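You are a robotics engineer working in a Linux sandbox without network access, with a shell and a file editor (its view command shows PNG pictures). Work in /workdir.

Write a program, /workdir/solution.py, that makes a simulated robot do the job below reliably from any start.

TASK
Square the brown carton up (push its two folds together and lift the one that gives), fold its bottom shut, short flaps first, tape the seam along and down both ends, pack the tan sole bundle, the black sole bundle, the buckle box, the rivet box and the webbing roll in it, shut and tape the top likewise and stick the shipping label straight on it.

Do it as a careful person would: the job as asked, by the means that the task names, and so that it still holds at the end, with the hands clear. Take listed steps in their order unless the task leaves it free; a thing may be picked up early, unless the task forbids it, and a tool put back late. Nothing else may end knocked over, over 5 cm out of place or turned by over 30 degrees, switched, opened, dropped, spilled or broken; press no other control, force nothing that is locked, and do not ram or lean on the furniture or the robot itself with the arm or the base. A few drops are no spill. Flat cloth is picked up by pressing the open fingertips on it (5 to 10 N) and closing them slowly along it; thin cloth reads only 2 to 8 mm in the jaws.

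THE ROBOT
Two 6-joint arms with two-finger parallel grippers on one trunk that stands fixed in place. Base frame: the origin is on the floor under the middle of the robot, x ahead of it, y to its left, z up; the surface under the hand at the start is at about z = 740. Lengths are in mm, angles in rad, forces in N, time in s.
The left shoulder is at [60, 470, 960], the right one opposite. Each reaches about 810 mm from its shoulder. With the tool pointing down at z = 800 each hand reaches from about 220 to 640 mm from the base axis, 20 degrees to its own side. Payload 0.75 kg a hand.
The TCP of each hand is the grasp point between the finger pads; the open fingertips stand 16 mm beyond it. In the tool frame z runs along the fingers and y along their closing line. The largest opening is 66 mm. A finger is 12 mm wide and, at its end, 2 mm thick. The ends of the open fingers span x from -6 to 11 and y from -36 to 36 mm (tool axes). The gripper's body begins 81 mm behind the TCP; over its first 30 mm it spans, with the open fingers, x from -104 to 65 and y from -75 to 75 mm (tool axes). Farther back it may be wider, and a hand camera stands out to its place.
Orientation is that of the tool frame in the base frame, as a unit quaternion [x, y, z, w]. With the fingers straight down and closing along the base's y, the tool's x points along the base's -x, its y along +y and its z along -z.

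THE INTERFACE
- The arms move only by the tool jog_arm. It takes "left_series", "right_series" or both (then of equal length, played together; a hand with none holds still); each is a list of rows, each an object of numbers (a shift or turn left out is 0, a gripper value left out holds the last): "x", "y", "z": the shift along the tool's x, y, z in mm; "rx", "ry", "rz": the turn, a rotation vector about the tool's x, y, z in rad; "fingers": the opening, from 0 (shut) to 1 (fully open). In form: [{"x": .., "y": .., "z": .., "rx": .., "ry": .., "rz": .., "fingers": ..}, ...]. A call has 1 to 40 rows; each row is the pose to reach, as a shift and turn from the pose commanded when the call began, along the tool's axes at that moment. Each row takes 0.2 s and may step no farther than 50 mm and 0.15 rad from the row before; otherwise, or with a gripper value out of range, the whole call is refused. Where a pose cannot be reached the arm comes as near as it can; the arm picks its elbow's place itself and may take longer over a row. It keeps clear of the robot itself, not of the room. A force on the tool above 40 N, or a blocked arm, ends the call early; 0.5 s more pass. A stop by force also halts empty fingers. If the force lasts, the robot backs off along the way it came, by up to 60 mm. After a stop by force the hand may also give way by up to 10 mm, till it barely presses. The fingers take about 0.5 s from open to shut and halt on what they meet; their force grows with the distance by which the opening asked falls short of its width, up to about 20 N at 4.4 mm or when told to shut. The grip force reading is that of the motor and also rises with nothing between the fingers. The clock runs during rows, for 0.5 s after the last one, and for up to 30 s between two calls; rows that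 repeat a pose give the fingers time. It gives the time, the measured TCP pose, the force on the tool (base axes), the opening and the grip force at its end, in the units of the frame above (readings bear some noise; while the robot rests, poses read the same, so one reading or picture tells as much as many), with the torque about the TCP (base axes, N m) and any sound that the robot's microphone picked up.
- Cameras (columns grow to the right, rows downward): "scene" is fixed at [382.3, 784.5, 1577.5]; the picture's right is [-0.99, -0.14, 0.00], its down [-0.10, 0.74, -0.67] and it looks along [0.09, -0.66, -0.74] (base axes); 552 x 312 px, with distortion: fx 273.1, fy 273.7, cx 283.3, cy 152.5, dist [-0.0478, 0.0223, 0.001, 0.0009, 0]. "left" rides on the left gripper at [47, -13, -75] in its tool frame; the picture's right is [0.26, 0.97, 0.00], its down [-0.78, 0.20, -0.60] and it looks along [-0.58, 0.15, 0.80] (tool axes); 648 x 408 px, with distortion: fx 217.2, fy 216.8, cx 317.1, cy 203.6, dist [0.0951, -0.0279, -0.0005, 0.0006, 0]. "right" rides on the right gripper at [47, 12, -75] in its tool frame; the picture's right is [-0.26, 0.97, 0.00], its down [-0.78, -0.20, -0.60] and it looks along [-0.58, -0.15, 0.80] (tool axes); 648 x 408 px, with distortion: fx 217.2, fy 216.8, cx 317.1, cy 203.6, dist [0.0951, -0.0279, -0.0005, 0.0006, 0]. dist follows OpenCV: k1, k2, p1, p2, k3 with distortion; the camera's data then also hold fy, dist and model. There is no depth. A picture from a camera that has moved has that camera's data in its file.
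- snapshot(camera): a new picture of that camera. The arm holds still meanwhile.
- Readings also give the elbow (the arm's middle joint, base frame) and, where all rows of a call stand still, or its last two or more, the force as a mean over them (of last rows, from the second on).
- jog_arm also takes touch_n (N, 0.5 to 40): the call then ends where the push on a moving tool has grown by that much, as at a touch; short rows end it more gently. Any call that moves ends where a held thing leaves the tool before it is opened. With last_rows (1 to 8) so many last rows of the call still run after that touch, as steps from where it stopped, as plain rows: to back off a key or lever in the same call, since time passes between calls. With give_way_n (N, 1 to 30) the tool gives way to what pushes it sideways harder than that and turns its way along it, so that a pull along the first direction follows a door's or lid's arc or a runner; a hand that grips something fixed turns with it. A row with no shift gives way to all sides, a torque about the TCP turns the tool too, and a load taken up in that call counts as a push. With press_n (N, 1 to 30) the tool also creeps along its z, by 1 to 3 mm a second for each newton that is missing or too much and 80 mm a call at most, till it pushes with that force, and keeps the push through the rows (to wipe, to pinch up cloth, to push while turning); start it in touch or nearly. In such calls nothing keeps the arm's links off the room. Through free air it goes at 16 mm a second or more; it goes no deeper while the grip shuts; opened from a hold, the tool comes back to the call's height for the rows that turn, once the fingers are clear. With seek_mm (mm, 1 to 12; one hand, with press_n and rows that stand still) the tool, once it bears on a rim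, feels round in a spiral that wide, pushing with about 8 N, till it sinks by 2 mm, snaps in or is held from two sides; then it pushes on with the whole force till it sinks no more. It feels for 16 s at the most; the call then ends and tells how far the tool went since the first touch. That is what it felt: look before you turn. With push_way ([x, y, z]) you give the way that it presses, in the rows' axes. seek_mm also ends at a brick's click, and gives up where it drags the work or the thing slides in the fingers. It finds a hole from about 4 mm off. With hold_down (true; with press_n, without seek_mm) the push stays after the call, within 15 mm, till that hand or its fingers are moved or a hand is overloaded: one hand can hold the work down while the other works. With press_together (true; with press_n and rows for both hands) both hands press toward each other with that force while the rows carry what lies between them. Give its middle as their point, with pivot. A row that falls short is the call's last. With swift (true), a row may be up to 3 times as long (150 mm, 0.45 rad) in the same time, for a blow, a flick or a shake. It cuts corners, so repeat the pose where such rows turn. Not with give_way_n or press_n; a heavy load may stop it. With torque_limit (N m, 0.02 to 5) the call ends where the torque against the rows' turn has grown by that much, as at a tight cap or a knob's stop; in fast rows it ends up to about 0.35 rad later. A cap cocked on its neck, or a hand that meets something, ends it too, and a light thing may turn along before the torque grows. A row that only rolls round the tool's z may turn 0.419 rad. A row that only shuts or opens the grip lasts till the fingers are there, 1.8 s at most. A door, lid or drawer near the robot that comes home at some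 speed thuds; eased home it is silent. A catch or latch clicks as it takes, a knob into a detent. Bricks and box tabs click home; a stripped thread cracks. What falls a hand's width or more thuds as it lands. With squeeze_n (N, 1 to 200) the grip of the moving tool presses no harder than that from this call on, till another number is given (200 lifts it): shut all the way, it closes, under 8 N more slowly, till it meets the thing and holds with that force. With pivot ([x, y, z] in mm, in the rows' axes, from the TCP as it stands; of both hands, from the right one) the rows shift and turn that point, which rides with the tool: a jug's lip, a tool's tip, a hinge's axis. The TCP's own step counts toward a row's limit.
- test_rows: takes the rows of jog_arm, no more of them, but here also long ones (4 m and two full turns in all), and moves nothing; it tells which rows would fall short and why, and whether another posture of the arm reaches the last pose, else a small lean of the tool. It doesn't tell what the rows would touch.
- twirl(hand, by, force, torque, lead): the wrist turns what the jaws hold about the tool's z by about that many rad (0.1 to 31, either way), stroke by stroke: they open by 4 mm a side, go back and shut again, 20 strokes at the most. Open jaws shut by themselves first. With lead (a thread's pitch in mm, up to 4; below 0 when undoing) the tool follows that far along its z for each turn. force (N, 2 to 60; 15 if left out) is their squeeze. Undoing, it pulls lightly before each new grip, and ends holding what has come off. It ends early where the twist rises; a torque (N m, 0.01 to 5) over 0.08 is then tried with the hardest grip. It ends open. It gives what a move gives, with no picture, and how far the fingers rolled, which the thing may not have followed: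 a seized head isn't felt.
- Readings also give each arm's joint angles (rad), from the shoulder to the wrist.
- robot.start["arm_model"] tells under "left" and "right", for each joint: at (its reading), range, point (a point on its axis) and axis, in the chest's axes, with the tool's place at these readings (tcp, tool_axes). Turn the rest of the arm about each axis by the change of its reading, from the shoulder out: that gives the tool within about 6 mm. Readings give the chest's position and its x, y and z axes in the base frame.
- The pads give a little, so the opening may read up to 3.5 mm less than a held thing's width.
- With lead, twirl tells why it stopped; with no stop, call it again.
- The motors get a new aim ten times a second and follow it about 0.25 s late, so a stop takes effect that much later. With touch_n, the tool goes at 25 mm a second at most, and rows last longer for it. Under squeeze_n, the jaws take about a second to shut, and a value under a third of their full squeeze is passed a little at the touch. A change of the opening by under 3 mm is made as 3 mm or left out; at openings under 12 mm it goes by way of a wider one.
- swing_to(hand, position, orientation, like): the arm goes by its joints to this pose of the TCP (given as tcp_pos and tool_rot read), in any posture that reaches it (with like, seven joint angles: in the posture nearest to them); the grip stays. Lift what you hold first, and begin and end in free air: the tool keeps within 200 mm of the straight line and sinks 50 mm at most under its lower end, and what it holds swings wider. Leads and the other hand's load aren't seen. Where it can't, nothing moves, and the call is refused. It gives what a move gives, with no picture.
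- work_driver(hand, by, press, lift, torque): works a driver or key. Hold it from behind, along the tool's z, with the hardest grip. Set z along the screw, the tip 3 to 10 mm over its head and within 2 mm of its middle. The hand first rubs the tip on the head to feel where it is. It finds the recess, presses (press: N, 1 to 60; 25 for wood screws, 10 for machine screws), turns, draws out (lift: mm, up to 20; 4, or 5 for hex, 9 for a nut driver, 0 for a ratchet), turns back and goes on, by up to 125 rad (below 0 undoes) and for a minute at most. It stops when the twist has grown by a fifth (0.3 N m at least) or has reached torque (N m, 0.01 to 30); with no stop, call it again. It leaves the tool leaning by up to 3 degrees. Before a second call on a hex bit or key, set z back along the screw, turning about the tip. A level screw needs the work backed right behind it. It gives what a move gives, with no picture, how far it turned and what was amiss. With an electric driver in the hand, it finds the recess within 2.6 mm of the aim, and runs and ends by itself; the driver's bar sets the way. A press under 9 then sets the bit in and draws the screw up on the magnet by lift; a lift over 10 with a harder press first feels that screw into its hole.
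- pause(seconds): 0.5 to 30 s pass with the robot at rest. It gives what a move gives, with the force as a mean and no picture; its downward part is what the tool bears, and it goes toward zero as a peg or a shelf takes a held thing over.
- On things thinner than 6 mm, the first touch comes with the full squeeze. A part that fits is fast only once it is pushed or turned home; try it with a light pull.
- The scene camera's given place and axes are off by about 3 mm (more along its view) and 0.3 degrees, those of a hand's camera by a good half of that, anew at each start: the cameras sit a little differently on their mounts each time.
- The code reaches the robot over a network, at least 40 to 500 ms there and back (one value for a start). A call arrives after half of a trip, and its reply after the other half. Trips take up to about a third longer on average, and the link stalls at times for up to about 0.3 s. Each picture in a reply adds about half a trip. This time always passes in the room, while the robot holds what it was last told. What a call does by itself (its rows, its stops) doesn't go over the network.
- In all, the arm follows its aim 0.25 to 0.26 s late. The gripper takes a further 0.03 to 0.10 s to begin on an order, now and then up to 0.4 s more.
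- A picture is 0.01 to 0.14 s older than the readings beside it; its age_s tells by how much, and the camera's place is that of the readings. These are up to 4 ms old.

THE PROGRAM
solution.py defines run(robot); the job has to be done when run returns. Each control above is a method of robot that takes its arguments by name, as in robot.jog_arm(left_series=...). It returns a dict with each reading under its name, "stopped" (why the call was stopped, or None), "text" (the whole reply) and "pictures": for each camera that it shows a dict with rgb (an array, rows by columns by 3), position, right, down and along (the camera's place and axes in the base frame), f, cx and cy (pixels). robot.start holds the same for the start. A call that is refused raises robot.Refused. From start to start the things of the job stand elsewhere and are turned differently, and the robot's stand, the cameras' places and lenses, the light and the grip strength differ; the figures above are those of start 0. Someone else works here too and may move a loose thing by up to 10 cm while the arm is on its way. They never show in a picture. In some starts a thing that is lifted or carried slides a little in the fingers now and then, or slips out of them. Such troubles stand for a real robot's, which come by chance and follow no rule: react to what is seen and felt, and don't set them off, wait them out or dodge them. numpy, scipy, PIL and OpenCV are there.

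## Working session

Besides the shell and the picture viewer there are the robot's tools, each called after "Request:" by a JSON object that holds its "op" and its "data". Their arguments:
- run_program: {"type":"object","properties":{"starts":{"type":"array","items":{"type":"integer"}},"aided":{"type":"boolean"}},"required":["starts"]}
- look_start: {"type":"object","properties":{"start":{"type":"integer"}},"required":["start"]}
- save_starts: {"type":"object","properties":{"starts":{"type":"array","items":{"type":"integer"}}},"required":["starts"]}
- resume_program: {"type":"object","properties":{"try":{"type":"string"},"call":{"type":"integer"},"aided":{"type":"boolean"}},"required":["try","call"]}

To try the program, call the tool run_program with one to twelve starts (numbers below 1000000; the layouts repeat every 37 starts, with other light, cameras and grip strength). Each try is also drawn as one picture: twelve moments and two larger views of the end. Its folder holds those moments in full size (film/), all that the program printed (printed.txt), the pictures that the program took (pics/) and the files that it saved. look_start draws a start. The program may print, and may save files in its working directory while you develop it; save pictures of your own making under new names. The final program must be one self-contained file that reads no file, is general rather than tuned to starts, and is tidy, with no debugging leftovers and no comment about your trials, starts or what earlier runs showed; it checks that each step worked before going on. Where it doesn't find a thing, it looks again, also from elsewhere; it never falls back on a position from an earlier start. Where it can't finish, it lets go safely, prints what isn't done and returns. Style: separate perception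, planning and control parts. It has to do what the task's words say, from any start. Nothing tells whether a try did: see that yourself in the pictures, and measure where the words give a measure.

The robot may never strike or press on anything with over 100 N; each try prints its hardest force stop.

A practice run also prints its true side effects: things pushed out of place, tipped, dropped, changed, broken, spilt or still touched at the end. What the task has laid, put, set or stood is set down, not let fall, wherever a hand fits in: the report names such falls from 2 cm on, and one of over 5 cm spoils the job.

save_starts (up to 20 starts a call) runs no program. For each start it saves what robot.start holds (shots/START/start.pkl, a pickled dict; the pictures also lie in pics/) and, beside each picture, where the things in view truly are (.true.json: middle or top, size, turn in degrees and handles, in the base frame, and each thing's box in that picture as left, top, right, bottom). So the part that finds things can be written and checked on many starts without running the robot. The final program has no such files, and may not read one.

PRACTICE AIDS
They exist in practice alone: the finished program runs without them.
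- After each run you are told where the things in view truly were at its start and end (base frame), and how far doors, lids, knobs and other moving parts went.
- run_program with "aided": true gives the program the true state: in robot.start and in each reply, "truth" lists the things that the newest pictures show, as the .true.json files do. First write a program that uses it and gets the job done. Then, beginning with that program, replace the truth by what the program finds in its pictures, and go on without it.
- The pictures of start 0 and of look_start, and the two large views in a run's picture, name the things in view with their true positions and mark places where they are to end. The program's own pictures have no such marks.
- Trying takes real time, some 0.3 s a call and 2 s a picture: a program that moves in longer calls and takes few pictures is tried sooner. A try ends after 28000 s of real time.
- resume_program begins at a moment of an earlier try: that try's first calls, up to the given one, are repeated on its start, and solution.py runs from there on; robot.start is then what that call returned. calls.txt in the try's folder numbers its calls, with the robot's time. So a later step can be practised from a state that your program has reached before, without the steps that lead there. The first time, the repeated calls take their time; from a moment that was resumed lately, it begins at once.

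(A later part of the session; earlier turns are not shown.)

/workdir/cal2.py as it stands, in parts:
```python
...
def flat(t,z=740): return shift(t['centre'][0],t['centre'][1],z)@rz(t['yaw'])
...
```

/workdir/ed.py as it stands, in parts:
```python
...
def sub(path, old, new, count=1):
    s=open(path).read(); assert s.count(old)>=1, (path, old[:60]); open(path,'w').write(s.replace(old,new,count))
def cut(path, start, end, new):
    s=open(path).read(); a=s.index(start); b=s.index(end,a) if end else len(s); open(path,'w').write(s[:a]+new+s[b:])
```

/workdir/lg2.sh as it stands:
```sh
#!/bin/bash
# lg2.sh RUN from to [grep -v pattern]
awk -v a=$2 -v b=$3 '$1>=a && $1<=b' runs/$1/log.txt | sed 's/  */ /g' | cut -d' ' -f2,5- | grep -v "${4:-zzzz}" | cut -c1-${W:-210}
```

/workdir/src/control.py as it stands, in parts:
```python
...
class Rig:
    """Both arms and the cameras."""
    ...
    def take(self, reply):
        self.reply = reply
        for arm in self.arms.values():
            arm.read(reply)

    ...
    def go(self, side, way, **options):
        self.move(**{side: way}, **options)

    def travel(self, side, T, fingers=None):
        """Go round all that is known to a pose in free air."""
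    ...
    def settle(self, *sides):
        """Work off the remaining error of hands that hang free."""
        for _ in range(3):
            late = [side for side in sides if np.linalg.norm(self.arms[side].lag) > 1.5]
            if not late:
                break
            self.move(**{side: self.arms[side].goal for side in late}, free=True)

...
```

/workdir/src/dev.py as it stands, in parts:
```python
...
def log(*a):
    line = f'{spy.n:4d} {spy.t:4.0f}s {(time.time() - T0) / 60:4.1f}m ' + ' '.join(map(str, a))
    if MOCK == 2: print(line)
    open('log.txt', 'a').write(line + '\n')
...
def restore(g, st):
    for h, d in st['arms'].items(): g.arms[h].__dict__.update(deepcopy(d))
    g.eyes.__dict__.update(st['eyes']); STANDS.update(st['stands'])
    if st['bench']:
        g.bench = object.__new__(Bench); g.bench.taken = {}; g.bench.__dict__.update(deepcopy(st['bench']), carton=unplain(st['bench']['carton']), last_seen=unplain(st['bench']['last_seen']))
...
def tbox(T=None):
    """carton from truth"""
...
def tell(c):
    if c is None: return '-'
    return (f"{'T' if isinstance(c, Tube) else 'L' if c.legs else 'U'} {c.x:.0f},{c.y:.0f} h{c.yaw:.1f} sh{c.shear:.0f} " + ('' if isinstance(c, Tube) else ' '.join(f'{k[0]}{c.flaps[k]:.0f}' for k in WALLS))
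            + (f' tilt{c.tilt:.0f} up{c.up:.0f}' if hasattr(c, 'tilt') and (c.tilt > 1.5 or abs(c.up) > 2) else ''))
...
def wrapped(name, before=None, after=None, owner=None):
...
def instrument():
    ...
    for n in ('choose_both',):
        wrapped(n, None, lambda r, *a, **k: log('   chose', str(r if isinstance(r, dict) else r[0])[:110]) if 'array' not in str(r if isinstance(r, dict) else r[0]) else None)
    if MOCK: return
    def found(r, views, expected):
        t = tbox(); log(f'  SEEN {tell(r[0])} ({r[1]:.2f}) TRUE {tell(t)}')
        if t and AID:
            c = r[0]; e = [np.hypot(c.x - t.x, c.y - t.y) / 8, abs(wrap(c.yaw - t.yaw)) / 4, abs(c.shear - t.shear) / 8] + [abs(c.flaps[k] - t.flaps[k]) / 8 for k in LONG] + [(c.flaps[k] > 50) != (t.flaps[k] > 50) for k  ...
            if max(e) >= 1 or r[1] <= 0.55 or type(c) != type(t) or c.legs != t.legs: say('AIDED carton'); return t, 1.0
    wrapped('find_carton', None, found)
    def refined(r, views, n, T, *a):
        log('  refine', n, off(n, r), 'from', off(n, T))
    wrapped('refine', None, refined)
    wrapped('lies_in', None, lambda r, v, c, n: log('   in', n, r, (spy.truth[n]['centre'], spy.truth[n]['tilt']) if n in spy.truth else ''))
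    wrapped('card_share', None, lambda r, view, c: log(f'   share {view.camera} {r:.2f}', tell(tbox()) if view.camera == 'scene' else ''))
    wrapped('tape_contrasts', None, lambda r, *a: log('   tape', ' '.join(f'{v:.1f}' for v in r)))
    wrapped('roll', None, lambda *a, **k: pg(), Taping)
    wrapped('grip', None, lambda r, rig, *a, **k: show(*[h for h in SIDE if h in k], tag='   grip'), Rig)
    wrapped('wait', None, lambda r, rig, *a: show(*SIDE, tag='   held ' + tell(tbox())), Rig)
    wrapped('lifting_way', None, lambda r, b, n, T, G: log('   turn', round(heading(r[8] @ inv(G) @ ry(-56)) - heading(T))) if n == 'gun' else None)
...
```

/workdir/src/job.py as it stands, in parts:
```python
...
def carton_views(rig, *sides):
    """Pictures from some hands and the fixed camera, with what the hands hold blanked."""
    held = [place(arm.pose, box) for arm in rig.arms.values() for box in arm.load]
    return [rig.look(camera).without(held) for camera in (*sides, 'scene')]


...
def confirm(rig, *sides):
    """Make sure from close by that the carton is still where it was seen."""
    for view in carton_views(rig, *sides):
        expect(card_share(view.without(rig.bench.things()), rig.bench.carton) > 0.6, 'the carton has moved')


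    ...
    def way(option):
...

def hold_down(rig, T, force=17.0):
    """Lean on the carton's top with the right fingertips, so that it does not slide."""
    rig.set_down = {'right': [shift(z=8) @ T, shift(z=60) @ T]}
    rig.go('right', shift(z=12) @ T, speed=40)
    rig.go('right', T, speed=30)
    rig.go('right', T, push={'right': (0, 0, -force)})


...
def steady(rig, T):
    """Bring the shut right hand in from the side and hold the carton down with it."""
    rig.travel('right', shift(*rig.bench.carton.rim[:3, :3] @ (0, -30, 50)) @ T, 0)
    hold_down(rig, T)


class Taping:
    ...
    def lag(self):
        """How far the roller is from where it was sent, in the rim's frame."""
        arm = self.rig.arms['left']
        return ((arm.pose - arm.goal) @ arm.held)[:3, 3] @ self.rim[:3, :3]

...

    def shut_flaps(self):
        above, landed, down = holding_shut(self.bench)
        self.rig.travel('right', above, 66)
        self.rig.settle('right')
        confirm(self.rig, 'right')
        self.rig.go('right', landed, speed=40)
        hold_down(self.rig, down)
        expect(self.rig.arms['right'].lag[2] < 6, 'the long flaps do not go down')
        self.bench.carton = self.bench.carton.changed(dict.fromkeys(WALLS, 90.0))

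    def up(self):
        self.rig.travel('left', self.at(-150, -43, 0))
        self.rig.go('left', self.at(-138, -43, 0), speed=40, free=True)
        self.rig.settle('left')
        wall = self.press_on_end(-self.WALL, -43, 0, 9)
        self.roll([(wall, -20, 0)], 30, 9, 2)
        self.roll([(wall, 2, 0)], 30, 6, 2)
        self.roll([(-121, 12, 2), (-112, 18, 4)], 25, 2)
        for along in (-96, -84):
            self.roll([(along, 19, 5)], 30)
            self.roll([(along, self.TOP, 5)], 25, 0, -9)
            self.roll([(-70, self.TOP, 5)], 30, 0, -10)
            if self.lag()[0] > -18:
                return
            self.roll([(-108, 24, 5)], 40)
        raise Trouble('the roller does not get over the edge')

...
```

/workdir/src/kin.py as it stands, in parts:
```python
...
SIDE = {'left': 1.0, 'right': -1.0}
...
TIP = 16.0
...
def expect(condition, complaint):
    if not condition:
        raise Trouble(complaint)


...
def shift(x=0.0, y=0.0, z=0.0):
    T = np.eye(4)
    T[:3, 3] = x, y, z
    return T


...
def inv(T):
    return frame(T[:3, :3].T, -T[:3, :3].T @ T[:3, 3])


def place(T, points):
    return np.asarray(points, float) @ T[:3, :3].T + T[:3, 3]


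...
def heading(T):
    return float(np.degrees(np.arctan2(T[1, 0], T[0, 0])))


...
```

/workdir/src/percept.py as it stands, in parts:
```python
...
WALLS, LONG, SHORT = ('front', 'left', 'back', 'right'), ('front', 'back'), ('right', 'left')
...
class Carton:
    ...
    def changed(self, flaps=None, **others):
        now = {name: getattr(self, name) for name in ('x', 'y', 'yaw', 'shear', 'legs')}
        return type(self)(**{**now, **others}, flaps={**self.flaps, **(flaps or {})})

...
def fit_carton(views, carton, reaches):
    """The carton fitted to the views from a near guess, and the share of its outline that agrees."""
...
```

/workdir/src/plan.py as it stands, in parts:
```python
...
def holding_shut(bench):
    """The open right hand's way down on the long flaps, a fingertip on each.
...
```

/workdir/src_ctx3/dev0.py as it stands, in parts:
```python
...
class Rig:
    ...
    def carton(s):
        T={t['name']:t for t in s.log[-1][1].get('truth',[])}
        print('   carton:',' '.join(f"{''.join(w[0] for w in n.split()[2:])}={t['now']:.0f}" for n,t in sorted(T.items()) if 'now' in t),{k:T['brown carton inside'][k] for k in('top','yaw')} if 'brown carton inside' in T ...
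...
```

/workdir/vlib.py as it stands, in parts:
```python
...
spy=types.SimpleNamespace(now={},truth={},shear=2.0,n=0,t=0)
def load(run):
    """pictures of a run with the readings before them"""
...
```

```bash
cd /workdir && sed -n 330,600p src/plan.py
```

```text
def wedge(carton, across, tilt, camera, height):
    """An open hand in the gap between the short flaps, closing along the seam."""
    return carton.rim @ shift(0, across, height) @ rx(-tilt) @ tool((0, 0, 0), (0, 0, -1), (0, camera, 0))


LONG_FLAP = {'left': 'back', 'right': 'front'}

# A flap springs back by about 30 degrees.  Let go anywhere else than near its rest, it would shove the carton away.
FOLDS = {'left': ((70.0, 46.0), (50.0, 40.0)), 'right': ((63.0, 36.0), (50.0, 24.0))}


def long_flap_grip(bench, way, side, carryings):
    """A grip for carrying the carton along a way by a long flap, and its comfort.

    With the grip come the flap's angles: while carrying, at the furthest afterwards, and on letting go."""
    carton, goal, name = bench.carton, way[-1], LONG_FLAP[side]
    folded = goal.changed(dict.fromkeys(LONG, 37.0)).solids((name, *SHORT))

    def poses(option):
        grip, carrying, furthest, letting_go = option
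        return ([on_flap(carton, name, grip) @ shift(z=-55)]
                + [on_flap(carton, name, grip, angle) for angle in np.linspace(carton.flaps[name], carrying, 5)]
                + [on_flap(stage, name, grip, carrying) for stage in way]
                + [on_flap(goal, name, grip, angle) for angle in np.linspace((carrying, furthest), (furthest, letting_go), 6).T.flat]
                + [on_flap(goal, name, grip, letting_go) @ shift(z=-40)])

    for fold, carrying in product(FOLDS[side], carryings):
        options = [(grip, max(carrying, carton.flaps[name]), *fold) for grip in flap_grips(carton, name, side, 76, 46, (55, 50, 45, 60, 40, 35))
                   if gap(hand_points(on_flap(goal, name, grip, fold[0]), 2), folded) > 1]
        option, comfort = best_of(side, options, poses, bench.obstacles('carton'), 30)
        if comfort > 0.15:
            break
    return option, comfort


def plan_long_flaps(bench, way):
    """How to fold the long flaps and carry the carton by them along a way.

    Gives the hand that begins, both grips, and how the other hand holds the short flaps down meanwhile."""
    carton = bench.carton

    def plan(first):
        carryings = {'left': (48, 38, 30), 'right': (60,) if first == 'right' else (40, 15)}
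        found = {side: long_flap_grip(bench, way, side, carryings[side]) for side in SIDE}
        grips, comfort = {side: found[side][0] for side in SIDE}, min(found[side][1] for side in SIDE)
        if not comfort or carton.flaps[LONG_FLAP[first]] > 25:
            return (first, grips, None), 2 * comfort
        over = min(45, grips[first][1])
        boxes = (bench.obstacles(*SHORT) + carton.changed({LONG_FLAP[first]: over}).solids(SHORT)
                 + hand_boxes(on_flap(carton, LONG_FLAP[first], grips[first][0], over), 0))
        wedging, room = best_of(OTHER[first], [(SIDE[first] * across, tilt, camera) for tilt in (0, 7, 14, 21)
                                               for across in (12, 0, 24, -12, -24) for camera in (1, -1)],
                                lambda option: [wedge(carton, *option, height) for height in (-12, 40, 70)], boxes, 56)
        return (first, grips, wedging), min(comfort, room)

    best, comfort = max(map(plan, SIDE), key=lambda found: found[1])
    expect(comfort > 0, 'the hands have no room to fold the long flaps')
    return best


def carried(start, goal, share):
    """The carton part of the way to another place, turning about its middle."""
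    x, y, _ = start.middle + share * (goal.middle - start.middle)
    return start.placed(x, y, start.yaw + share * wrap(goal.yaw - start.yaw))


def sliding_way(bench, goal):
    """Stages of the flat carton on its way to a place, and whether its right end has to be lifted over the things beside it."""
    def room(stage, side):
        outline = skin(block(stage.frame @ shift(y=-WIDTH / 2), (*np.divide(FLAT_SIZE, -2), 0), (*np.divide(FLAT_SIZE, 2), 0)), 15.0)
        return gap(outline, [board_solid(side, bench.boards[side], (-60, 60))])

    def centred(stage):
        asides = (0, 4, -4, 8, -8, 12, -12, 18, -18)
        return max((stage.changed(y=stage.y + aside) for aside in asides), key=lambda there: min(8, *(room(there, side) for side in SIDE)))

    def kept_right(stage):
        return stage if room(stage, 'left') > 8 else kept_right(stage.changed(y=stage.y - 4))

    direct = [carried(bench.carton, goal, share) for share in np.linspace(0, 1, 9)[1:-1]]
    way = list(map(centred, direct))
    lifted = min(room(stage, side) for stage in way for side in SIDE) < -6
    return [bench.carton, *(map(kept_right, direct) if lifted else way), goal], lifted


def free_place(bench, carton, spot, room=8.0, least_x=0.0):
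    """The carton as near to a spot (x, y, yaw) as the table's edge and the other things allow."""
    others = [board_solid(side, T, (-60, 60)) for side, T in bench.boards.items()] + bench.things(*bench.packed)
    shape = np.concatenate([skin(plate, 25.0) for plate in carton.placed(0, 0, spot[2]).solids()])
    shape = thinned(shape[shape[:, 2] < LABEL_Z], 10.0)
    least_x = max(least_x, bench.edge[0, 3] + (110 if isinstance(carton, Tube) else 66))
    spots = sorted(patch(spot, 130, 5.0).reshape(-1, 2), key=lambda place: np.hypot(*(place - spot[:2])))
    for least in (room, room - 4, room - 8):
        for x, y in spots:
            if x > least_x and gap(shape + (x, y, 0), others) > least:
                return carton.placed(x, y, spot[2])
    raise Trouble('there is no room for the carton on the table')


def hook_room(bench, flat):
    """How much room the things on the boards leave for the hooks at both folds of the flat carton."""
    hooks = opening_stage(flat.frame, flat.shear, (2, 8.5), 0, 0)[:2]
    return min(gap(hand_points(T, 66), bench.things()) for T in hooks)


def opening_place(bench, flat):
    """Where the flat carton is to be shifted next on its way to a place where it can be opened and taken up."""
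    if abs(flat.yaw) > 25:
        return free_place(bench, flat, (400, flat.middle[1], np.sign(flat.yaw) * max(12, abs(flat.yaw) - 60)), 2)
    middle = np.mean([T[1, 3] for T in bench.boards.values()])
    return max((free_place(bench, flat, (455, middle + aside, 0), 2) for aside in range(-45, 20, 8)),
               key=lambda there: min(hook_room(bench, there), 16) - abs(there.middle[1] - flat.middle[1]) / 50)


def folding_place(bench, carton):
    """A place where one of the hands reaches well over the carton's middle."""
    there = free_place(bench, carton, (380, -45, 88))
    return there if there.y < -15 else free_place(bench, carton, (380, 45, 88))


def taping_place(bench, carton):
    """A place where the left hand can take the gun along the whole seam, and has room to take it up beside the carton."""
    y = np.clip(bench.boards['left'][1, 3] - 325, -40, -18)
    return free_place(bench, carton.changed(dict.fromkeys(WALLS, 60.0)), (385, y, 46 + y / 10), least_x=378)


ROLLER = 12.0
GUN_GRIP = tool((-172, 33, -12), (sin(35), 0, -cos(35)), (1, 0, 0))


def lifting_way(bench, name, lying, grip):
    """The hand's way up with a thing.

    Lying flat in the air the gun would twist in the fingers, so it is raised on its nose and then carried upright."""
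    if name != 'gun':
        return [shift(z=48) @ lying @ grip]

    upright = level(420, bench.carton.y + 310, 45, 900) @ gun_at(0, 0, 0) @ grip

    def way(turn, about):
        raised = [lying @ shift(184 * cos(pitch) - 172 - pitch / 2, 33, -29) @ shift(-about) @ rz(turn * min(1, pitch / 21))
                  @ shift(about) @ ry(pitch) @ shift(-12, -33, 29) @ grip for pitch in range(0, 57, 7)]
        return raised + [frame(between(raised[-1], upright, 0.25)[:3, :3], raised[-1][:3, 3] + (-20, 15, 100)), upright]

    gun = place(inv(grip), np.concatenate([skin(box, 15.0) for box in boxes_of('gun', np.eye(4))]))
    others = bench.things('gun') + bench.carton.solids()
    ways = [way(turn, about) for turn in (20, 35, 0, -6, 50) for about in (60, 0, 120, 184)]
    return choose('left', [way for way in ways if min(gap(place(T, gun), others) for T in way[2:]) > 5],
                  lambda way: way[1:], others, 22, what='raise the gun')


def gun_at(along, height, lean):
    """In the rim's frame: the gun with its roller there and its handle leaning forward."""
    return shift(along, 0, height) @ ry(lean) @ frame(np.column_stack([(0, 0, -1), (-1, 0, 0), (0, 1, 0)]), 0)


def gun_reaches(carton):
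    """Whether the left arm can take the gun to both ends of the seam, the near one without meeting the robot's own stand."""
    ways = [gun_at(*station) for station in ((-150, -43, 0), (108, 14, 60), (134, 6, 77), (126, -36, 77))]
    return (carton.legs or carton.x > 365) and ease('left', [carton.rim @ T @ GUN_GRIP for T in ways], [], 22) > 0.1


def holding_shut(bench):
    """The open right hand's way down on the long flaps, a fingertip on each.

    It lands nearly square to the seam, clear of the gap between them, and turns its arm out of the gun's way as they close."""
    rim = bench.carton.rim
    guns = [rim @ gun_at(*station) for station in ((-150, -43, 0), (-120, 12, 2), (-70, 14, 5))]
    gun, hand = ([box for T in guns for box in boxes(T)] for boxes in (partial(boxes_of, 'gun'), lambda T: hand_boxes(T @ GUN_GRIP, 22)))

    def room(way):
        forearm = place(chain('right', posture('right', way[-1]))[1], FOREARM_SKIN)
        return min(gap(forearm, gun, 12), gap(forearm, hand) - 24, gap(hand_points(way[-1], 66), gun) + 9)

    ways = [[rim @ shift(along, 0, height) @ rz(turn) @ tool((0, 0, 0), (sin(tilt), 0, -cos(tilt)), (1, 0, 0))
             for height, turn in ((75, 20), (34, 20), (5, last))]
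            for along in (68, 60, 50) for tilt in (42, 47, 52) for last in (47, 52)]
    ways = [way for way in ways if ease('right', way, bench.obstacles('carton'), 66) > 0.15]
    expect(ways, 'the right hand has no room to hold the flaps down')
    return max(ways, key=room)


def steadying(carton):
    """Ways for the right hand to lean on the front flap, clear of the seam."""
    return [carton.rim @ tool((-20, -62, 3), (sin(25), sin(35), -cos(42)), (1, 0, 0)) @ rz(turn) for turn in (0, 180, 90, -90)]


GRIP_DEPTH = 13.0

# The soles lie crosswise at the ends and the boxes between them, which leaves room to bend the short flaps well in.
# Along and across the seam, height above the floor, height of letting go, and rolls of the hand to choose from.
SLOTS = {'tan sole bundle': (61, 0, 0, 0, (16, 19, 13)), 'black sole bundle': (-58, 0, 0, 0, (-16, -19, -13, -10)),
         'buckle box': (0, -34, 0, 6, (0,)), 'rivet box': (0, 42, 0, 8, (0,)), 'webbing roll': (0, -20, 36, 1, (0,))}


def slot(carton, name):
    along, across, height, _, _ = SLOTS[name]
    return level(carton.x, carton.y, carton.yaw, TABLE_Z + 2 * CARD) @ level(along, across, -90, height)


def way_in(carton, name, grip, turn, roll, pitch):
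    """The hand's way down into the carton with one of the goods, which it holds with `grip` in that thing's frame."""
    (length, width, _), goal = GOODS[name], slot(carton, name)
    lift = max(SLOTS[name][3], abs(sin(roll)) * width / 2 + abs(sin(pitch)) * length / 2)
    put = shift(z=lift) @ goal @ rx(roll) @ ry(pitch) @ rz(-turn) @ grip
    inward = shift(*(carton.rim[:3, 3] - goal[:3, 3]) * (0.2, 0.2, 0))
    return [inward @ shift(z=140) @ put, inward @ shift(z=55) @ put, shift(z=15) @ put, put]


def attitudes(name):
    """The turns, rolls and pitches with which one of the goods may be set down."""
    length, width, _ = GOODS[name]
    return [(turn, roll, pitch) for pitch in (0, 12, 22)[:3 if length < 100 else 1] for roll in SLOTS[name][4]
            for turn in ((0, 180) if length > width else range(0, 360, 30))]


def packing_grip(bench, name, carton):
    """How to take one of the goods with room both where it lies and in the carton, and the comfort of that.

    The way is told by how the jaws will cant the thing, and by the grip in the thing's frame."""
    def poses(option):
        attitude, cant, grip = option
        take = bench.places[name] @ cant @ grip
        return [take, shift(z=50) @ take, *way_in(carton, name, grip, *attitude)[2::-1]]

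    options = [(attitude, shift(z=20 * abs(sin(cant))) @ rx(cant),
                rz(attitude[0]) @ shift(off_middle, 0, GOODS[name][2] - GRIP_DEPTH) @ ry(-lean) @ DOWN)
               for cant in (0, 9, -9) for off_middle in (0, 10, -10)[:1 if cant else 3] for lean in (0, 7, -7, 15, 22, 29, 36)
               for attitude in attitudes(name)]
    option, comfort = best_of('right', sorted(options, key=lambda option: option[0][2]), poses,
                              bench.obstacles(name, 'carton') + carton.solids(), GOODS[name][1] + 8, 8)
    return option and option[1:], comfort


def splayed(carton):
    return carton.changed(dict.fromkeys(LONG, -41.0))


def packing_room(bench, carton):
    """The comfort with which the next two goods can be taken up beside the carton and set down in it."""
    waiting = [name for name in GOODS if name in bench.places][:2]
    return min([packing_grip(bench, name, splayed(carton))[1] for name in waiting], default=1)


def packing_place(bench):
    """A place for the carton that leaves room for packing even if it comes to stand a little aside."""
    found = []
    for x in (380, 355, 335, 315):
        nearest = free_place(bench, splayed(Carton(0, 0, 0, legs=False)), (x, -45, 90)).changed(dict.fromkeys(LONG, 0.0))
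        places = [nearest.changed(y=nearest.y + aside) for aside in range(-8, 41, 8)]
        rooms = [packing_room(bench, there) for there in places]
        found += [(min(0.4, *rooms[k - 1:k + 2]) + min(0.4, rooms[k]) / 4, places[k]) for k in range(1, len(places) - 1)]
        merit, best = max(found, key=lambda pair: pair[0])
        if merit > 0.42:
            break
    return best


def packing_way(bench, name, grip):
    ways = [way_in(bench.carton, name, grip, *attitude) for attitude in attitudes(name)]
    return choose('right', ways, lambda way: way[2::-1], bench.obstacles(), GOODS[name][1] + 8, 8, f'put the {name} in')


LABEL_GRIP = shift(13 - LABEL_SIZE[0] / 2) @ rz(-35) @ ry(12) @ tool((0, 0, 0), (1, 0, 0), (0, 1, 0))
LABEL_ACROSS = 41.0


def label_at(carton, along, height, pitch):
    """The hand that holds the label with its gripped end there, in the rim's frame."""
    return carton.rim @ shift(along, LABEL_ACROSS, height) @ ry(pitch) @ shift(LABEL_SIZE[0] / 2) @ LABEL_GRIP
```

```bash
cd /workdir && cat t31.py t34.py t25.py; python t31.py 2>&1 | tail -5; python t34.py '086_*' | cut -c1-230
```

```text
from vlib import *
for run in sorted(sum([glob.glob('runs/'+a) for a in sys.argv[1:]],[])):
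    lg=pickle.load(open(run+'/log.pkl','rb')); truth={}; was=False; hist=[]
    for e in lg:
        r=e['reply']; now={t['name']:t for t in r.get('truth',[])}; truth=dict(truth,**now); spy.now,spy.truth=now,truth
        if e['state'] and 'left_joint angles' in r and e['name']=='jog_arm':
            A=e['state']['arms']; on=A['right']['push'][2]<-16 and A['left']['holds']=='gun'
            if A['left']['holds']=='gun' and r['right_grip_width']>50:
                g=Rig(types.SimpleNamespace(start=r)); restore(g,e['state']); g.take(r); a=g.arms['right']; c=tbox()
                if c: hist.append(f"f{c.flaps['front']:.0f}b{c.flaps['back']:.0f} "+' '.join('/'.join(map(str,place(inv(c.rim)@a.pose,(0,y,TIP)).round().astype(int)[1:])) for y in (-33,33)))
                if on and not was: print(run[5:],e['n'],' | '.join(hist[-4:]),'lag',a.lag.round())
            was=on
import glob,re,sys
for f in sorted(sum([glob.glob('runs/'+a+'/log.txt') for a in sys.argv[1:]],[])):
    L=[l for l in open(f) if 'INHAND' not in l]; out=[]
    for i,l in enumerate(L):
        m=re.search(r'roller \[ *(-?\d+)\. .*lean (\d+) lag.*?(TRUE \[.*?\])',l)
        if m and 80<int(m[1])<100 and 30<int(m[2])<40:
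            j=i-1
            while 'roller' not in L[j]: j-=1
            pre=re.search(r'TRUE (\[.*?\]) lean (\S+) (.)',L[j])
            out.append(('SNAP ' if 'snap' in L[i-1] else 'ok ')+(re.sub(r'\s+',' ',pre[1]).replace('.','')+pre[2]+pre[3] if pre else '?'))
    print(f[5:-8],' | '.join(out))
from vlib import *
def at(run,mark):
    m=pickle.load(open(f'runs/{run}/mark_{mark}.pkl','rb')); lg=pickle.load(open(f'runs/{run}/log.pkl','rb'))
    r=[e['reply'] for e in lg if e['n']<=m['n'] and 'left_joint angles' in e['reply']][-1]
    g=Rig(types.SimpleNamespace(start=r)); restore(g,m['state']); spy.truth=m['truth']; return g
if __name__=='__main__':
    g=at('083_start130',545); b=g.bench; c=b.carton; goal=taping_place(b,c); way=[carried(c,goal,s) for s in (1/3,2/3,1)]
    first,grips,angles,w=plan_long_flaps(b,way); print(first,angles,g.arms['right'].offset.round(3))
    G=grips['right'][0]
    for st,a in [(c,-5),(c,15)]+[(s,15) for s in way]+[(goal,a) for a in (27,40,50,63,36)]:
        T=on_flap(st,'front',G,a); print(a,T[:3,3].round(),[np.degrees(q).round() for q in inverse('right',T)[:2]], round(ease('right',[T],[],2),2))
086_start166 ok [-83 9 16]6L
086_start183 ok [-82 12 16]6L | ok [-79 2 15]6U
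086_start212 ok [-81 13 15]5L
086_start221 ok [-84 12 15]6L | ok [-81 4 15]6U
086_start222 SNAP [-83 17 16]6L | ok [-75 4 16]5L | ok [-79 5 15]6U
086_start223 ok [-81 11 16]6L | ok [-82 5 15]6U
086_start224 SNAP [-83 16 16]6L | ok [-80 5 15]5L | ok [-78 2 14]5U
086_start225 SNAP [-81 16 16]5L | ok [-78 3 16]6L | ok [-74 2 14]5U
086_start226 ok [-85 12 16]6L | ok [-79 4 14]5U
086_start229 ok [-82 10 16]5L | ok [-77 4 14]5U
086_start232 SNAP [-85 22 16]5L | ok [-77 8 15]5L | SNAP [-83 0 14]7U
086_start233 SNAP [-83 17 15]7L | ok [-79 4 16]6L | ok [-80 3 15]6U
```

```bash
cd /workdir && grep -n "^def \|^class \|    def " src/percept.py; sed -n '/^def fit_carton/,/^def card_share/p' src/percept.py
```

```text
16:def block(T, low, high):
21:def disc(T, radius):
27:def edges_of(solids):
34:def thinned(points, cell):
38:def ramp(value, low, high):
42:def finger_solids(T, width):
52:def hand_solids(T, width):
58:def limb_solids(side, q):
64:class View:
67:    def __init__(self, picture, balance=None):
80:    def table_balance(self):
87:    def colour(self, name):
93:    def project(self, points, pose=None):
106:    def rays(self, pixels):
111:    def at_height(self, pixels, z):
115:    def sample(self, image, pixels, outside=0):
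120:    def from_above(self, image, z=TABLE_Z, grid=GRID):
126:    def paint(self, image, solid, value):
136:    def hide(self, solids, margin=3):
142:    def without(self, solids):
148:    def brightened(self):
154:    def outline(self, solids, spacing=7.0):
182:    def find_steps(self, colour, pixels, normal, reach):
214:def filled(shown):
222:def along_edges(corners, pairs, share):
226:def fit(views, model, guess, spread, reaches, cameras=None):
243:        def misses(p):
272:def wall_frames(shear):
281:def carton_plates(shear, flaps=None):
293:def crease(shear, end, name):
301:def level(x, y, yaw, z=TABLE_Z):
305:def evidence(views, colour, z=TABLE_Z, grid=GRID):
315:def within(middle, size, grid=GRID):
321:def best_rectangle(votes, size, allowed=True, rim=20.0, yaws=range(-90, 90, 4), grid=GRID):
343:def board_solid(side, T, heights=(0, 9)):
348:def slot_depth(views, T):
362:def right_way_round(views, T):
367:def search_flat(views):
375:def search_board(views, side, votes, allowed):
377:    def fitted(yaws):
385:def search_table(views):
406:def boxes_of(name, T):
418:def looks_of(name, T):
436:def moved_by(T, change):
441:def patch(middle, half, cell):
445:def end_contrast(views, name, T):
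462:def search_goods(views, names, middle, taken):
479:def search_gun(views, middle):
485:    def handle(yaw):
493:def search_label(views, board):
502:def refine(views, name, T, reaches=(10, 6, 3, 3)):
512:def gun_in_hand(views, T):
514:    def slid(start, p):
517:    def model(start, p):
529:def search_things(views, names, bench, middle):
541:class Eyes:
550:    def __init__(self, arms):
555:    def view(self, camera, picture):
569:    def true_pose(self, view, error):
575:    def find_rolls(self, views):
577:        def votes(view):
583:            def agreement(roll):
589:    def calibrate(self, views, things, reaches):
593:        def errors(p):
596:        def poses(p):
613:def tube_middle(shear):
617:class Carton:
622:    def __init__(self, x, y, yaw, shear=90.0, legs=True, flaps=None):
629:    def middle(self):
632:    def near(self, other, distance, turn):
635:    def changed(self, flaps=None, **others):
639:    def placed(self, x, y, yaw):
644:    def crease(self, name):
647:    def solids(self, without=()):
655:class Tube(Carton):
658:    def __init__(self, *place_and_shape, **named):
663:def silhouette(view, solids):
670:def search_carton(views, carton):
678:    def best(turn):
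691:def card_area(views, solids):
698:def search_shape(views, carton):
709:def fit_carton(views, carton, reaches):
711:    def shaped(p):
721:def find_carton(views, expected):
723:    def guesses():
739:def lies_in(view, carton, name):
747:def card_share(view, carton):
753:def tape_contrasts(views, carton):
770:class Bench:
776:    def __init__(self, found):
783:    def grounded(self, name, T):
790:    def things(self, *without):
797:    def obstacles(self, *without):
def fit_carton(views, carton, reaches):
    """The carton fitted to the views from a near guess, and the share of its outline that agrees."""
    def shaped(p):
        return carton.changed({name: carton.flaps[name] + change for name, change in zip(WALLS, p[4:])},
                              x=carton.x + p[0], y=carton.y + p[1], yaw=carton.yaw + p[2], shear=carton.shear + p[3])

    spread = vec(15, 15, 8, 0.1 if carton.shear < 5 else 6, *[0.1 if isinstance(carton, Tube) else 6] * 4)
    p, tally = fit(views, lambda p: [('card', shaped(p).solids())], np.zeros(8), spread, reaches)
    looked, agreed = tally.sum(axis=(0, 1))
    return shaped(p), agreed / (looked + 10)


def find_carton(views, expected):
    """Where and how the carton stands, and how well that agrees with the views."""
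    def guesses():
        yield expected
        others = [expected.changed(dict.fromkeys(LONG, angle)) for angle in (50.0, 0.0)] + [expected.changed(shear=62.0)]
        for shape in [expected] + others * (not isinstance(expected, Tube)):
            found = search_carton(views, shape)
            yield from (found.changed(yaw=found.yaw + turn) for turn in (0, 7, -7))

    best = (expected, 0.0)
    for guess in guesses():
        shaped = search_shape(views, fit_carton(views, guess, (16, 10, 6))[0])
        best = max(best, fit_carton(views, shaped, (10, 6, 4, 3)), key=lambda found: found[1])
        if best[1] > 0.73:
            break
    return best


def lies_in(view, carton, name):
    """Whether the colour of one of the goods shows inside the open carton."""
    colour, _, size, height = MARKS[name]
    inside = np.dstack(np.meshgrid(np.arange(-104, 105, 3.0), np.arange(-75, 76, 3.0), 0, indexing='ij'))
    votes = evidence([view], colour, TABLE_Z + 20 + height, place(carton.rim, inside)[..., :2])
    return 9 * np.sum(votes > 0.2) > 0.12 * np.prod(size)


def card_share(view, carton):
```

```bash
cd /workdir && python t31.py '086_start233' '086_start222' '085_start13*' | cut -c1-260; grep -n "pick_up" runs/086_start233/log.txt | head -3; W=220 ./lg2.sh 086_start233 215 262 INHAND
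```

```text
086_start222 255 f57b55 34/40 -28/40 | f71b69 25/27 -19/27 | f77b77 27/19 -16/19 | f90b90 26/4 -17/5 lag [ 1. -1. -1.]
086_start222 324 f90b90 33/37 -29/37 | f90b90 26/21 -14/21 | f90b90 26/10 -14/10 | f90b90 24/5 -16/5 lag [-1.  0.  0.]
086_start222 726 f56b56 35/38 -27/39 | f72b70 24/26 -16/27 | f79b79 27/16 -13/17 | f90b90 24/4 -16/4 lag [ 0.  1. -1.]
086_start233 254 f53b54 36/43 -26/43 | f69b68 25/29 -18/29 | f76b76 29/20 -15/21 | f90b90 27/5 -16/5 lag [ 0. -3. -0.]
086_start233 321 f90b90 34/35 -28/35 | f90b90 22/17 -18/17 | f90b90 21/6 -19/7 | f90b90 21/4 -19/4 lag [ 1. -2. -1.]
086_start233 687 f56b56 34/39 -28/40 | f73b71 21/24 -19/25 | f80b78 22/17 -18/17 | f90b90 19/4 -21/4 lag [ 4. -1. -1.]
75: 231  470s  9.0m > pick_up left gun
119: 299  631s 12.1m > pick_up left gun
182: 409  892s 17.5m > pick_up right tan sole bundle
220 share left 0.95 
220 share right 0.98 
220 share scene 0.89 L 386,-13 h47.6 sh90 f32 l86 b37 r86
223 held L 389,-15 h47.2 sh90 f90 l90 b90 r90 l tip[395 30 922] lag[3 5 0] F[-3 9 10] w0 r tip[385 -55 926] lag[ 6 -4 3] F[ 4 -2 12] w0
224 done L 386,-13 h47.4 sh90 f51 l87 b51 r87
231 SEEN L 384,-13 h48.0 sh90 f50 l85 b50 r85 (0.82) TRUE L 386,-13 h47.4 sh90 f51 l87 b51 r87
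231 > pick_up left gun
234 refine gun [0, 0, 0, 0] from [-1, 1, 0, 2]
236 refine gun [0, 0, 0, 0] from [0, 0, 0, 0]
236 turn 20
236 turn 20
240 grip l tip[385 294 765] lag[ 1 1 -1] F[-6 2 6] w22
242 done L 386,-13 h47.4 sh90 f51 l87 b51 r87
244 gun [-2. 0. 2.] TRUE -3 -1
250 share right 0.97 
250 share scene 1.00 L 385,-13 h47.4 sh90 f51 l87 b51 r87
259 roller [-126. 0. -43.] lean 0 lag[-1. 0. 0.] F[-6. -8. -3.] w21.6 TRUE [-128. 18. -38.] lean -0 L 394,-15 h50.6 sh90 f90 l90 b90 r90
260 !! heard: rip
260 roller [-109. -3. -43.] lean -1 lag[17. -3. 0.] F[-9. -4. -4.] w22.6 TRUE [-126. 12. -41.] lean 3 L 394,-15 h50.7 sh90 f90 l90 b90 r90
261 !! heard: rip
261 roller [-106. -7. -15.] lean -1 lag[20. -7. 5.] F[-6. -0. -7.] w22.8 TRUE [-125. 10. -14.] lean 4 L 394,-15 h50.7 sh90 f90 l90 b90 r90
262 !! heard: rip
262 roller [-99. -11. 10.] lean -2 lag[ 27. -11. 8.] F[ 1. 4. -6.] w22.6 TRUE [-114. 7. 11.] lean 2 L 394,-15 h50.7 sh90 f90 l90 b90 r90
```

```bash
cd /workdir && cat > t37.py <<'E'
from vlib import *
# carton pose and right tips round the hold-down
for run in sorted(sum([glob.glob('runs/'+a) for a in sys.argv[1:]],[])):
    lg=pickle.load(open(run+'/log.pkl','rb')); truth={}; was=False; hist=[]
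    for e in lg:
        r=e['reply']; now={t['name']:t for t in r.get('truth',[])}; truth=dict(truth,**now); spy.now,spy.truth=now,truth
        if e['state'] and 'left_joint angles' in r and e['name']=='jog_arm':
            A=e['state']['arms']; on=A['right']['push'][2]<-16 and A['left']['holds']=='gun'
            if A['left']['holds']=='gun' and r['right_grip_width']>50:
                g=Rig(types.SimpleNamespace(start=r)); restore(g,e['state']); g.take(r); a=g.arms['right']; c=tbox(); B=g.bench.carton.rim
                if c: d=inv(B)@c.rim; hist.append(f"{e['n']} f{c.flaps['front']:.0f}b{c.flaps['back']:.0f} d{d[0,3]:.0f},{d[1,3]:.0f},{heading(d):.1f} "+' '.join('/'.join(map(str,place(inv(B)@a.pose,(0,y,TIP)).round().astype(int))) for y in (-33,33)))
                if on and not was: print(run[5:],' | '.join(hist[-5:]))
            was=on
E
python t37.py '086_start233' '086_start222' 086_start224 '085_start21*'| cut -c1-300
```

```text
085_start212 250 f51b50 d2,-1,-0.5 43/24/74 95/-17/75 | 251 f51b50 d2,-1,-0.5 45/28/74 97/-13/74 | 254 f60b69 d3,-6,-0.7 45/37/28 97/-4/28 | 255 f67b75 d3,-7,-0.3 46/38/19 98/-2/20 | 256 f67b75 d3,-8,-0.2 46/38/19 98/-2/20
085_start212 291 f51b50 d2,-2,-0.6 43/28/77 95/-12/77 | 292 f51b50 d2,-2,-0.6 45/28/75 97/-13/76 | 295 f61b69 d3,-6,-1.7 45/34/27 98/-5/27 | 296 f66b74 d3,-8,-1.7 46/35/21 99/-5/22 | 297 f67b75 d3,-8,-1.6 47/36/20 99/-4/20
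085_start212 333 f50b50 d1,-2,-0.6 42/25/75 93/-16/76 | 334 f50b50 d1,-2,-0.6 45/27/75 97/-14/75 | 337 f60b68 d4,-5,-2.0 47/36/28 99/-4/29 | 338 f65b73 d4,-7,-1.8 47/37/21 100/-3/22 | 339 f66b75 d4,-7,-1.7 48/37/20 100/-3/20
085_start212 377 f50b50 d2,-2,-0.8 45/28/79 97/-12/80 | 378 f50b50 d2,-2,-0.8 46/26/75 97/-15/75 | 381 f70b73 d6,14,-15.7 46/33/24 98/-7/24 | 382 f71b74 d8,13,-15.0 48/34/21 100/-7/22 | 383 f90b89 d6,10,-14.6 45/31/2 97/-9/2
085_start212 744 f50b50 d1,-1,-0.3 46/26/76 94/-19/77 | 745 f50b50 d1,-1,-0.3 47/28/75 96/-17/75 | 748 f62b72 d2,-2,-0.6 46/43/25 95/-2/25 | 749 f68b77 d3,-2,-0.7 47/45/18 96/0/18 | 750 f70b80 d3,-1,-0.7 46/47/15 95/3/14
085_start212 862 f53b53 d1,-2,-0.4 44/27/72 97/-14/72 | 863 f53b53 d1,-2,-0.4 43/28/72 96/-12/71 | 866 f59b67 d1,-2,-0.4 46/38/30 98/-3/31 | 867 f66b74 d1,-2,-0.4 46/42/21 98/2/21 | 868 f68b76 d1,-1,-0.5 46/44/18 98/4/19
085_start212 976 f53b53 d1,-2,-0.5 49/26/77 93/-24/77 | 977 f53b53 d1,-2,-0.5 49/27/75 93/-22/76 | 980 f65b70 d2,-2,-0.5 52/33/26 96/-16/27 | 981 f73b78 d2,-2,-0.6 51/35/16 96/-13/16 | 982 f90b90 d0,-2,-0.6 48/36/2 93/-12/2
085_start215 246 f50b50 d3,-7,-0.3 48/29/69 92/-21/69 | 247 f50b50 d3,-7,-0.3 49/28/76 93/-21/76 | 250 f67b68 d3,-8,-0.1 50/27/29 94/-22/29 | 251 f75b76 d2,-9,-0.1 50/30/19 94/-19/20 | 252 f90b90 d2,-10,-0.2 48/30/4 92/-19/4
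085_start218 246 f51b50 d-7,-0,-1.1 46/27/74 98/-14/74 | 247 f51b50 d-7,-0,-1.1 44/28/72 96/-13/71 | 250 f60b68 d-6,-6,-1.4 43/36/29 96/-4/31 | 251 f66b74 d-5,-8,-1.0 44/37/23 96/-3/23 | 252 f66b74 d-5,-8,-0.9 44/37/22 96/-3/23
085_start218 343 f53b53 d-6,-1,-1.3 48/25/75 92/-24/75 | 344 f53b53 d-6,-1,-1.3 48/28/76 93/-21/76 | 347 f66b71 d-6,-1,-1.2 49/35/27 94/-14/27 | 348 f74b79 d-7,-2,-1.4 50/36/19 94/-13/19 | 349 f90b90 d-7,-3,-1.4 47/36/5 92/-12/5
085_start218 739 f50b50 d-7,-1,-0.8 47/30/77 91/-19/77 | 740 f50b50 d-7,-1,-0.8 49/28/74 93/-21/74 | 743 f67b67 d-7,-1,-0.8 53/27/29 97/-23/30 | 744 f74b74 d-7,-1,-0.8 54/28/20 97/-22/21 | 745 f90b90 d-7,-1,-0.8 49/26/4 93/-23/5
085_start218 798 f90b90 d-7,-0,-0.6 48/29/78 93/-20/78 | 799 f90b90 d-7,-0,-0.6 48/28/75 92/-21/75 | 802 f90b90 d-7,-1,-0.6 47/28/19 91/-21/19 | 803 f90b90 d-7,-1,-0.6 47/29/6 91/-21/6 | 804 f90b90 d-7,-1,-0.6 47/28/4 91/-21/4
086_start222 249 f50b50 d-0,-3,-0.9 57/31/75 79/-31/75 | 252 f57b55 d-0,-3,-0.8 59/31/40 81/-32/40 | 253 f71b69 d5,-7,2.5 44/19/27 96/-22/27 | 254 f77b77 d5,-9,2.6 45/20/19 97/-21/19 | 255 f90b90 d5,-9,2.8 42/19/4 94/-22/5
086_start222 318 f90b90 d-1,-3,-0.6 58/31/76 81/-31/76 | 321 f90b90 d-1,-3,-0.6 57/30/37 79/-32/37 | 322 f90b90 d-1,-3,-0.6 43/23/21 94/-18/21 | 323 f90b90 d-1,-3,-0.6 42/23/10 94/-17/10 | 324 f90b90 d-1,-3,-0.6 42/21/5 94/-19/5
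086_start222 720 f50b50 d0,-3,-0.6 56/31/75 78/-31/75 | 723 f56b56 d0,-3,-0.6 59/32/38 82/-31/39 | 724 f72b70 d0,-3,-0.6 47/20/26 99/-21/27 | 725 f79b79 d0,-3,-0.6 47/23/16 99/-17/17 | 726 f90b90 d0,-3,-0.7 43/20/4 95/-20/4
086_start224 246 f51b50 d-3,3,-0.2 57/32/74 80/-30/75 | 249 f56b53 d-3,2,-0.2 61/28/43 83/-34/43 | 250 f71b69 d1,-1,2.5 45/18/28 97/-24/28 | 251 f77b76 d1,-2,2.5 46/19/20 98/-22/20 | 252 f90b90 d1,-3,2.6 43/17/5 95/-24/5
086_start224 320 f90b90 d-2,3,-0.7 58/30/75 80/-32/76 | 323 f90b90 d-2,3,-0.7 58/31/38 81/-31/38 | 324 f90b90 d-2,3,-0.7 42/20/20 94/-21/20 | 325 f90b90 d-2,3,-0.7 43/19/10 95/-22/10 | 326 f90b90 d-2,3,-0.7 41/19/5 93/-21/5
086_start224 692 f51b51 d-2,3,-0.5 56/30/75 79/-32/74 | 695 f57b55 d-2,3,-0.4 60/30/40 83/-32/40 | 696 f74b71 d-2,3,-0.4 45/18/24 96/-23/24 | 697 f79b78 d-2,3,-0.5 46/19/17 98/-22/18 | 698 f90b90 d-2,3,-0.4 43/17/4 95/-24/5
086_start233 248 f51b51 d1,-2,-0.7 56/31/74 79/-31/74 | 251 f53b54 d1,-2,-0.7 57/33/43 79/-29/43 | 252 f69b68 d5,-7,2.2 42/20/29 94/-21/29 | 253 f76b76 d5,-9,2.6 43/22/20 95/-19/21 | 254 f90b90 d5,-10,2.5 40/18/5 92/-22/5
086_start233 315 f90b90 d1,-2,-0.8 57/31/76 80/-31/75 | 318 f90b90 d1,-2,-0.8 58/31/35 81/-31/35 | 319 f90b90 d1,-2,-0.8 41/19/17 92/-21/17 | 320 f90b90 d1,-2,-0.8 42/19/6 94/-22/7 | 321 f90b90 d1,-2,-0.8 41/18/4 93/-22/4
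086_start233 681 f50b51 d1,-1,-1.0 56/30/75 78/-32/76 | 684 f56b56 d2,-1,-0.9 60/32/39 82/-30/40 | 685 f73b71 d2,-1,-1.0 45/19/24 97/-22/25 | 686 f80b78 d2,-1,-1.0 47/20/17 99/-21/17 | 687 f90b90 d2,-1,-0.9 44/17/4 96/-24/4
```

```bash
cd /workdir && cat ed.py && python - <<'E'
from ed import *
sub(L,"""    It lands nearly square to the seam, clear of the gap between them, and turns its arm out of the gun's way as they close.\"\"\"""",
"""    It lands nearly square to the seam, clear of the gap between them, and turns its arm out of the gun's way once they lie flat.\"\"\"""")
sub(L,"for height, turn in ((75, 20), (34, 20), (5, last))]","for height, turn in ((75, 20), (34, 20), (6, 20), (5, last))]")
sub(J,'''    rig.set_down = {'right': [shift(z=8) @ T, shift(z=60) @ T]}
    rig.go('right', shift(z=12) @ T, speed=40)
    rig.go('right', T, speed=30)
    rig.go('right', T, push={'right': (0, 0, -force)})
''','''    T = way[-1]
    rig.set_down = {'right': [shift(z=8) @ T, shift(z=60) @ T]}
    rig.go('right', way, speed=35)
    rig.go('right', T, push={'right': (0, 0, -force)})
''')
sub(J,"def hold_down(rig, T, force=17.0):","def hold_down(rig, way, force=17.0):")
sub(J,"""@ T, 0)
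    hold_down(rig, T)""","""@ T, 0)
    hold_down(rig, [shift(z=12) @ T, T])""")
cut(J,"    def shut_flaps(self):","    def up(self):",'''    def shut_flaps(self):
        above, *way = holding_shut(self.bench)
        self.rig.travel('right', above, 66)
        self.rig.settle('right')
        confirm(self.rig, 'right')
        hold_down(self.rig, way)
        expect(self.rig.arms['right'].lag[2] < 6, 'the long flaps do not go down')
        shut = dict.fromkeys(WALLS, 90.0)
        seen, agreement = fit_carton(carton_views(self.rig, *SIDE), self.bench.carton.changed(shut), (16, 10, 6, 4, 3))
        self.bench.carton = (seen if agreement > 0.58 else self.bench.carton).changed(shut)
        self.rim = self.bench.carton.rim

''')
sub(D,"    wrapped('find_carton', None, found)\n","""    wrapped('find_carton', None, found)
    wrapped('shut_flaps', None, lambda r, t: log('   SHUT', tell(t.bench.carton), 'TRUE', tell(tbox())), Taping)
""")
E
sed -n '/    def shut_flaps/,/    def along/p' src/job.py | head -20; W=260 ./lg2.sh 086_start166 575 660 'share\|INHAND'
```

```text
K,P,L,C,J,D=(f'/workdir/src/{n}.py' for n in ('kin','percept','plan','control','job','dev'))
def sub(path, old, new, count=1):
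    s=open(path).read(); assert s.count(old)>=1, (path, old[:60]); open(path,'w').write(s.replace(old,new,count))
def cut(path, start, end, new):
    s=open(path).read(); a=s.index(start); b=s.index(end,a) if end else len(s); open(path,'w').write(s[:a]+new+s[b:])
    def shut_flaps(self):
        above, *way = holding_shut(self.bench)
        self.rig.travel('right', above, 66)
        self.rig.settle('right')
        confirm(self.rig, 'right')
        hold_down(self.rig, way)
        expect(self.rig.arms['right'].lag[2] < 6, 'the long flaps do not go down')
        shut = dict.fromkeys(WALLS, 90.0)
        seen, agreement = fit_carton(carton_views(self.rig, *SIDE), self.bench.carton.changed(shut), (16, 10, 6, 4, 3))
        self.bench.carton = (seen if agreement > 0.58 else self.bench.carton).changed(shut)
        self.rim = self.bench.carton.rim

    def up(self):
        self.rig.travel('left', self.at(-150, -43, 0))
        self.rig.go('left', self.at(-138, -43, 0), speed=40, free=True)
        self.rig.settle('left')
        wall = self.press_on_end(-self.WALL, -43, 0, 9)
        self.roll([(wall, -20, 0)], 30, 9, 2)
        self.roll([(wall, 2, 0)], 30, 6, 2)
        self.roll([(-121, 12, 2), (-112, 18, 4)], 25, 2)
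579 held U 421,-15 h45.0 sh90 f39 l87 b48 r87 l tip[510 6 873] lag[3 4 0] F[ 5 -3 0] w2 r tip[327 -33 879] lag[-1 1 1] F[1 0 3] w2
581 grip l tip[514 0 880] lag[3 2 2] F[-7 4 0] w22
584 held U 418,-10 h47.8 sh90 f61 l88 b29 r88 l tip[519 33 896] lag[ 0 3 -4] F[ 7 -5 -1] w22 r tip[334 -40 866] lag[-2 2 2] F[-4 -2 2] w2
586 grip r tip[325 -30 882] lag[-1 3 2] F[ 0 0 -2] w22
587 done U 410,-8 h54.6 sh90 f25 l84 b17 r84
594 SEEN U 410,-9 h56.3 sh90 f24 l85 b15 r85 (0.79) TRUE U 410,-7 h55.8 sh90 f25 l84 b15 r83
594 > fold_long_flaps U 420,-18 h44.2 sh90 f60 l60 b60 r60
594 longs right [(35, 48, 50.0), (55, 60, 63.0)] (-24.0, 14, -1)
601 grip r tip[315 -36 885] lag[-1 2 0] F[-3 -4 1] w2
621 grip l tip[511 14 889] lag[ 0 -2 2] F[-3 3 3] w2
628 held U 422,-17 h43.9 sh90 f62 l88 b47 r88 l tip[507 0 874] lag[-1 -2 1] F[-2 2 5] w2 r tip[337 -41 866] lag[1 1 3] F[-3 -3 3] w2
630 grip r tip[328 -31 881] lag[1 1 2] F[ 0 -1 -3] w22
633 held U 423,-17 h43.9 sh90 f28 l87 b49 r87 l tip[507 -1 874] lag[ 0 -3 2] F[ 3 -4 0] w2 r tip[312 -64 899] lag[-1 1 0] F[ 2 1 -2] w22
635 grip l tip[513 -4 880] lag[ 1 -2 2] F[-4 4 1] w22
636 done U 416,-8 h51.4 sh90 f27 l85 b22 r84
643 SEEN U 414,-9 h53.6 sh90 f27 l85 b17 r85 (0.81) TRUE U 414,-6 h53.0 sh90 f27 l85 b18 r84
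643 TROUBLE the long flaps do not stay folded ['fold_shut', 'take_to_taping']
643 > recover
645 grip r tip[ 352 -253 928] lag[-2 -1 -1] F[0 0 1] w66
647 grip l tip[457 212 946] lag[ 0 1 -1] F[ 5 0 -1] w66
648 done U 414,-6 h53.0 sh90 f27 l85 b18 r84
653 SEEN U 414,-9 h53.5 sh90 f27 l85 b16 r85 (0.80) TRUE U 414,-6 h53.0 sh90 f27 l85 b18 r84
653 > fold_long_flaps U 420,-18 h44.2 sh90 f60 l60 b60 r60
653 TROUBLE the hands have no room to fold the long flaps ['fold_shut', 'take_to_taping', 'fold_long_flaps', 'plan_long_flaps']
653 > recover
655 grip r tip[ 347 -242 928] lag[-1 0 -1] F[ 3 1 -2] w66
657 grip l tip[452 222 946] lag[ 1 1 -1] F[ 4 -1 0] w66
658 done U 414,-6 h53.0 sh90 f27 l85 b18 r84
```

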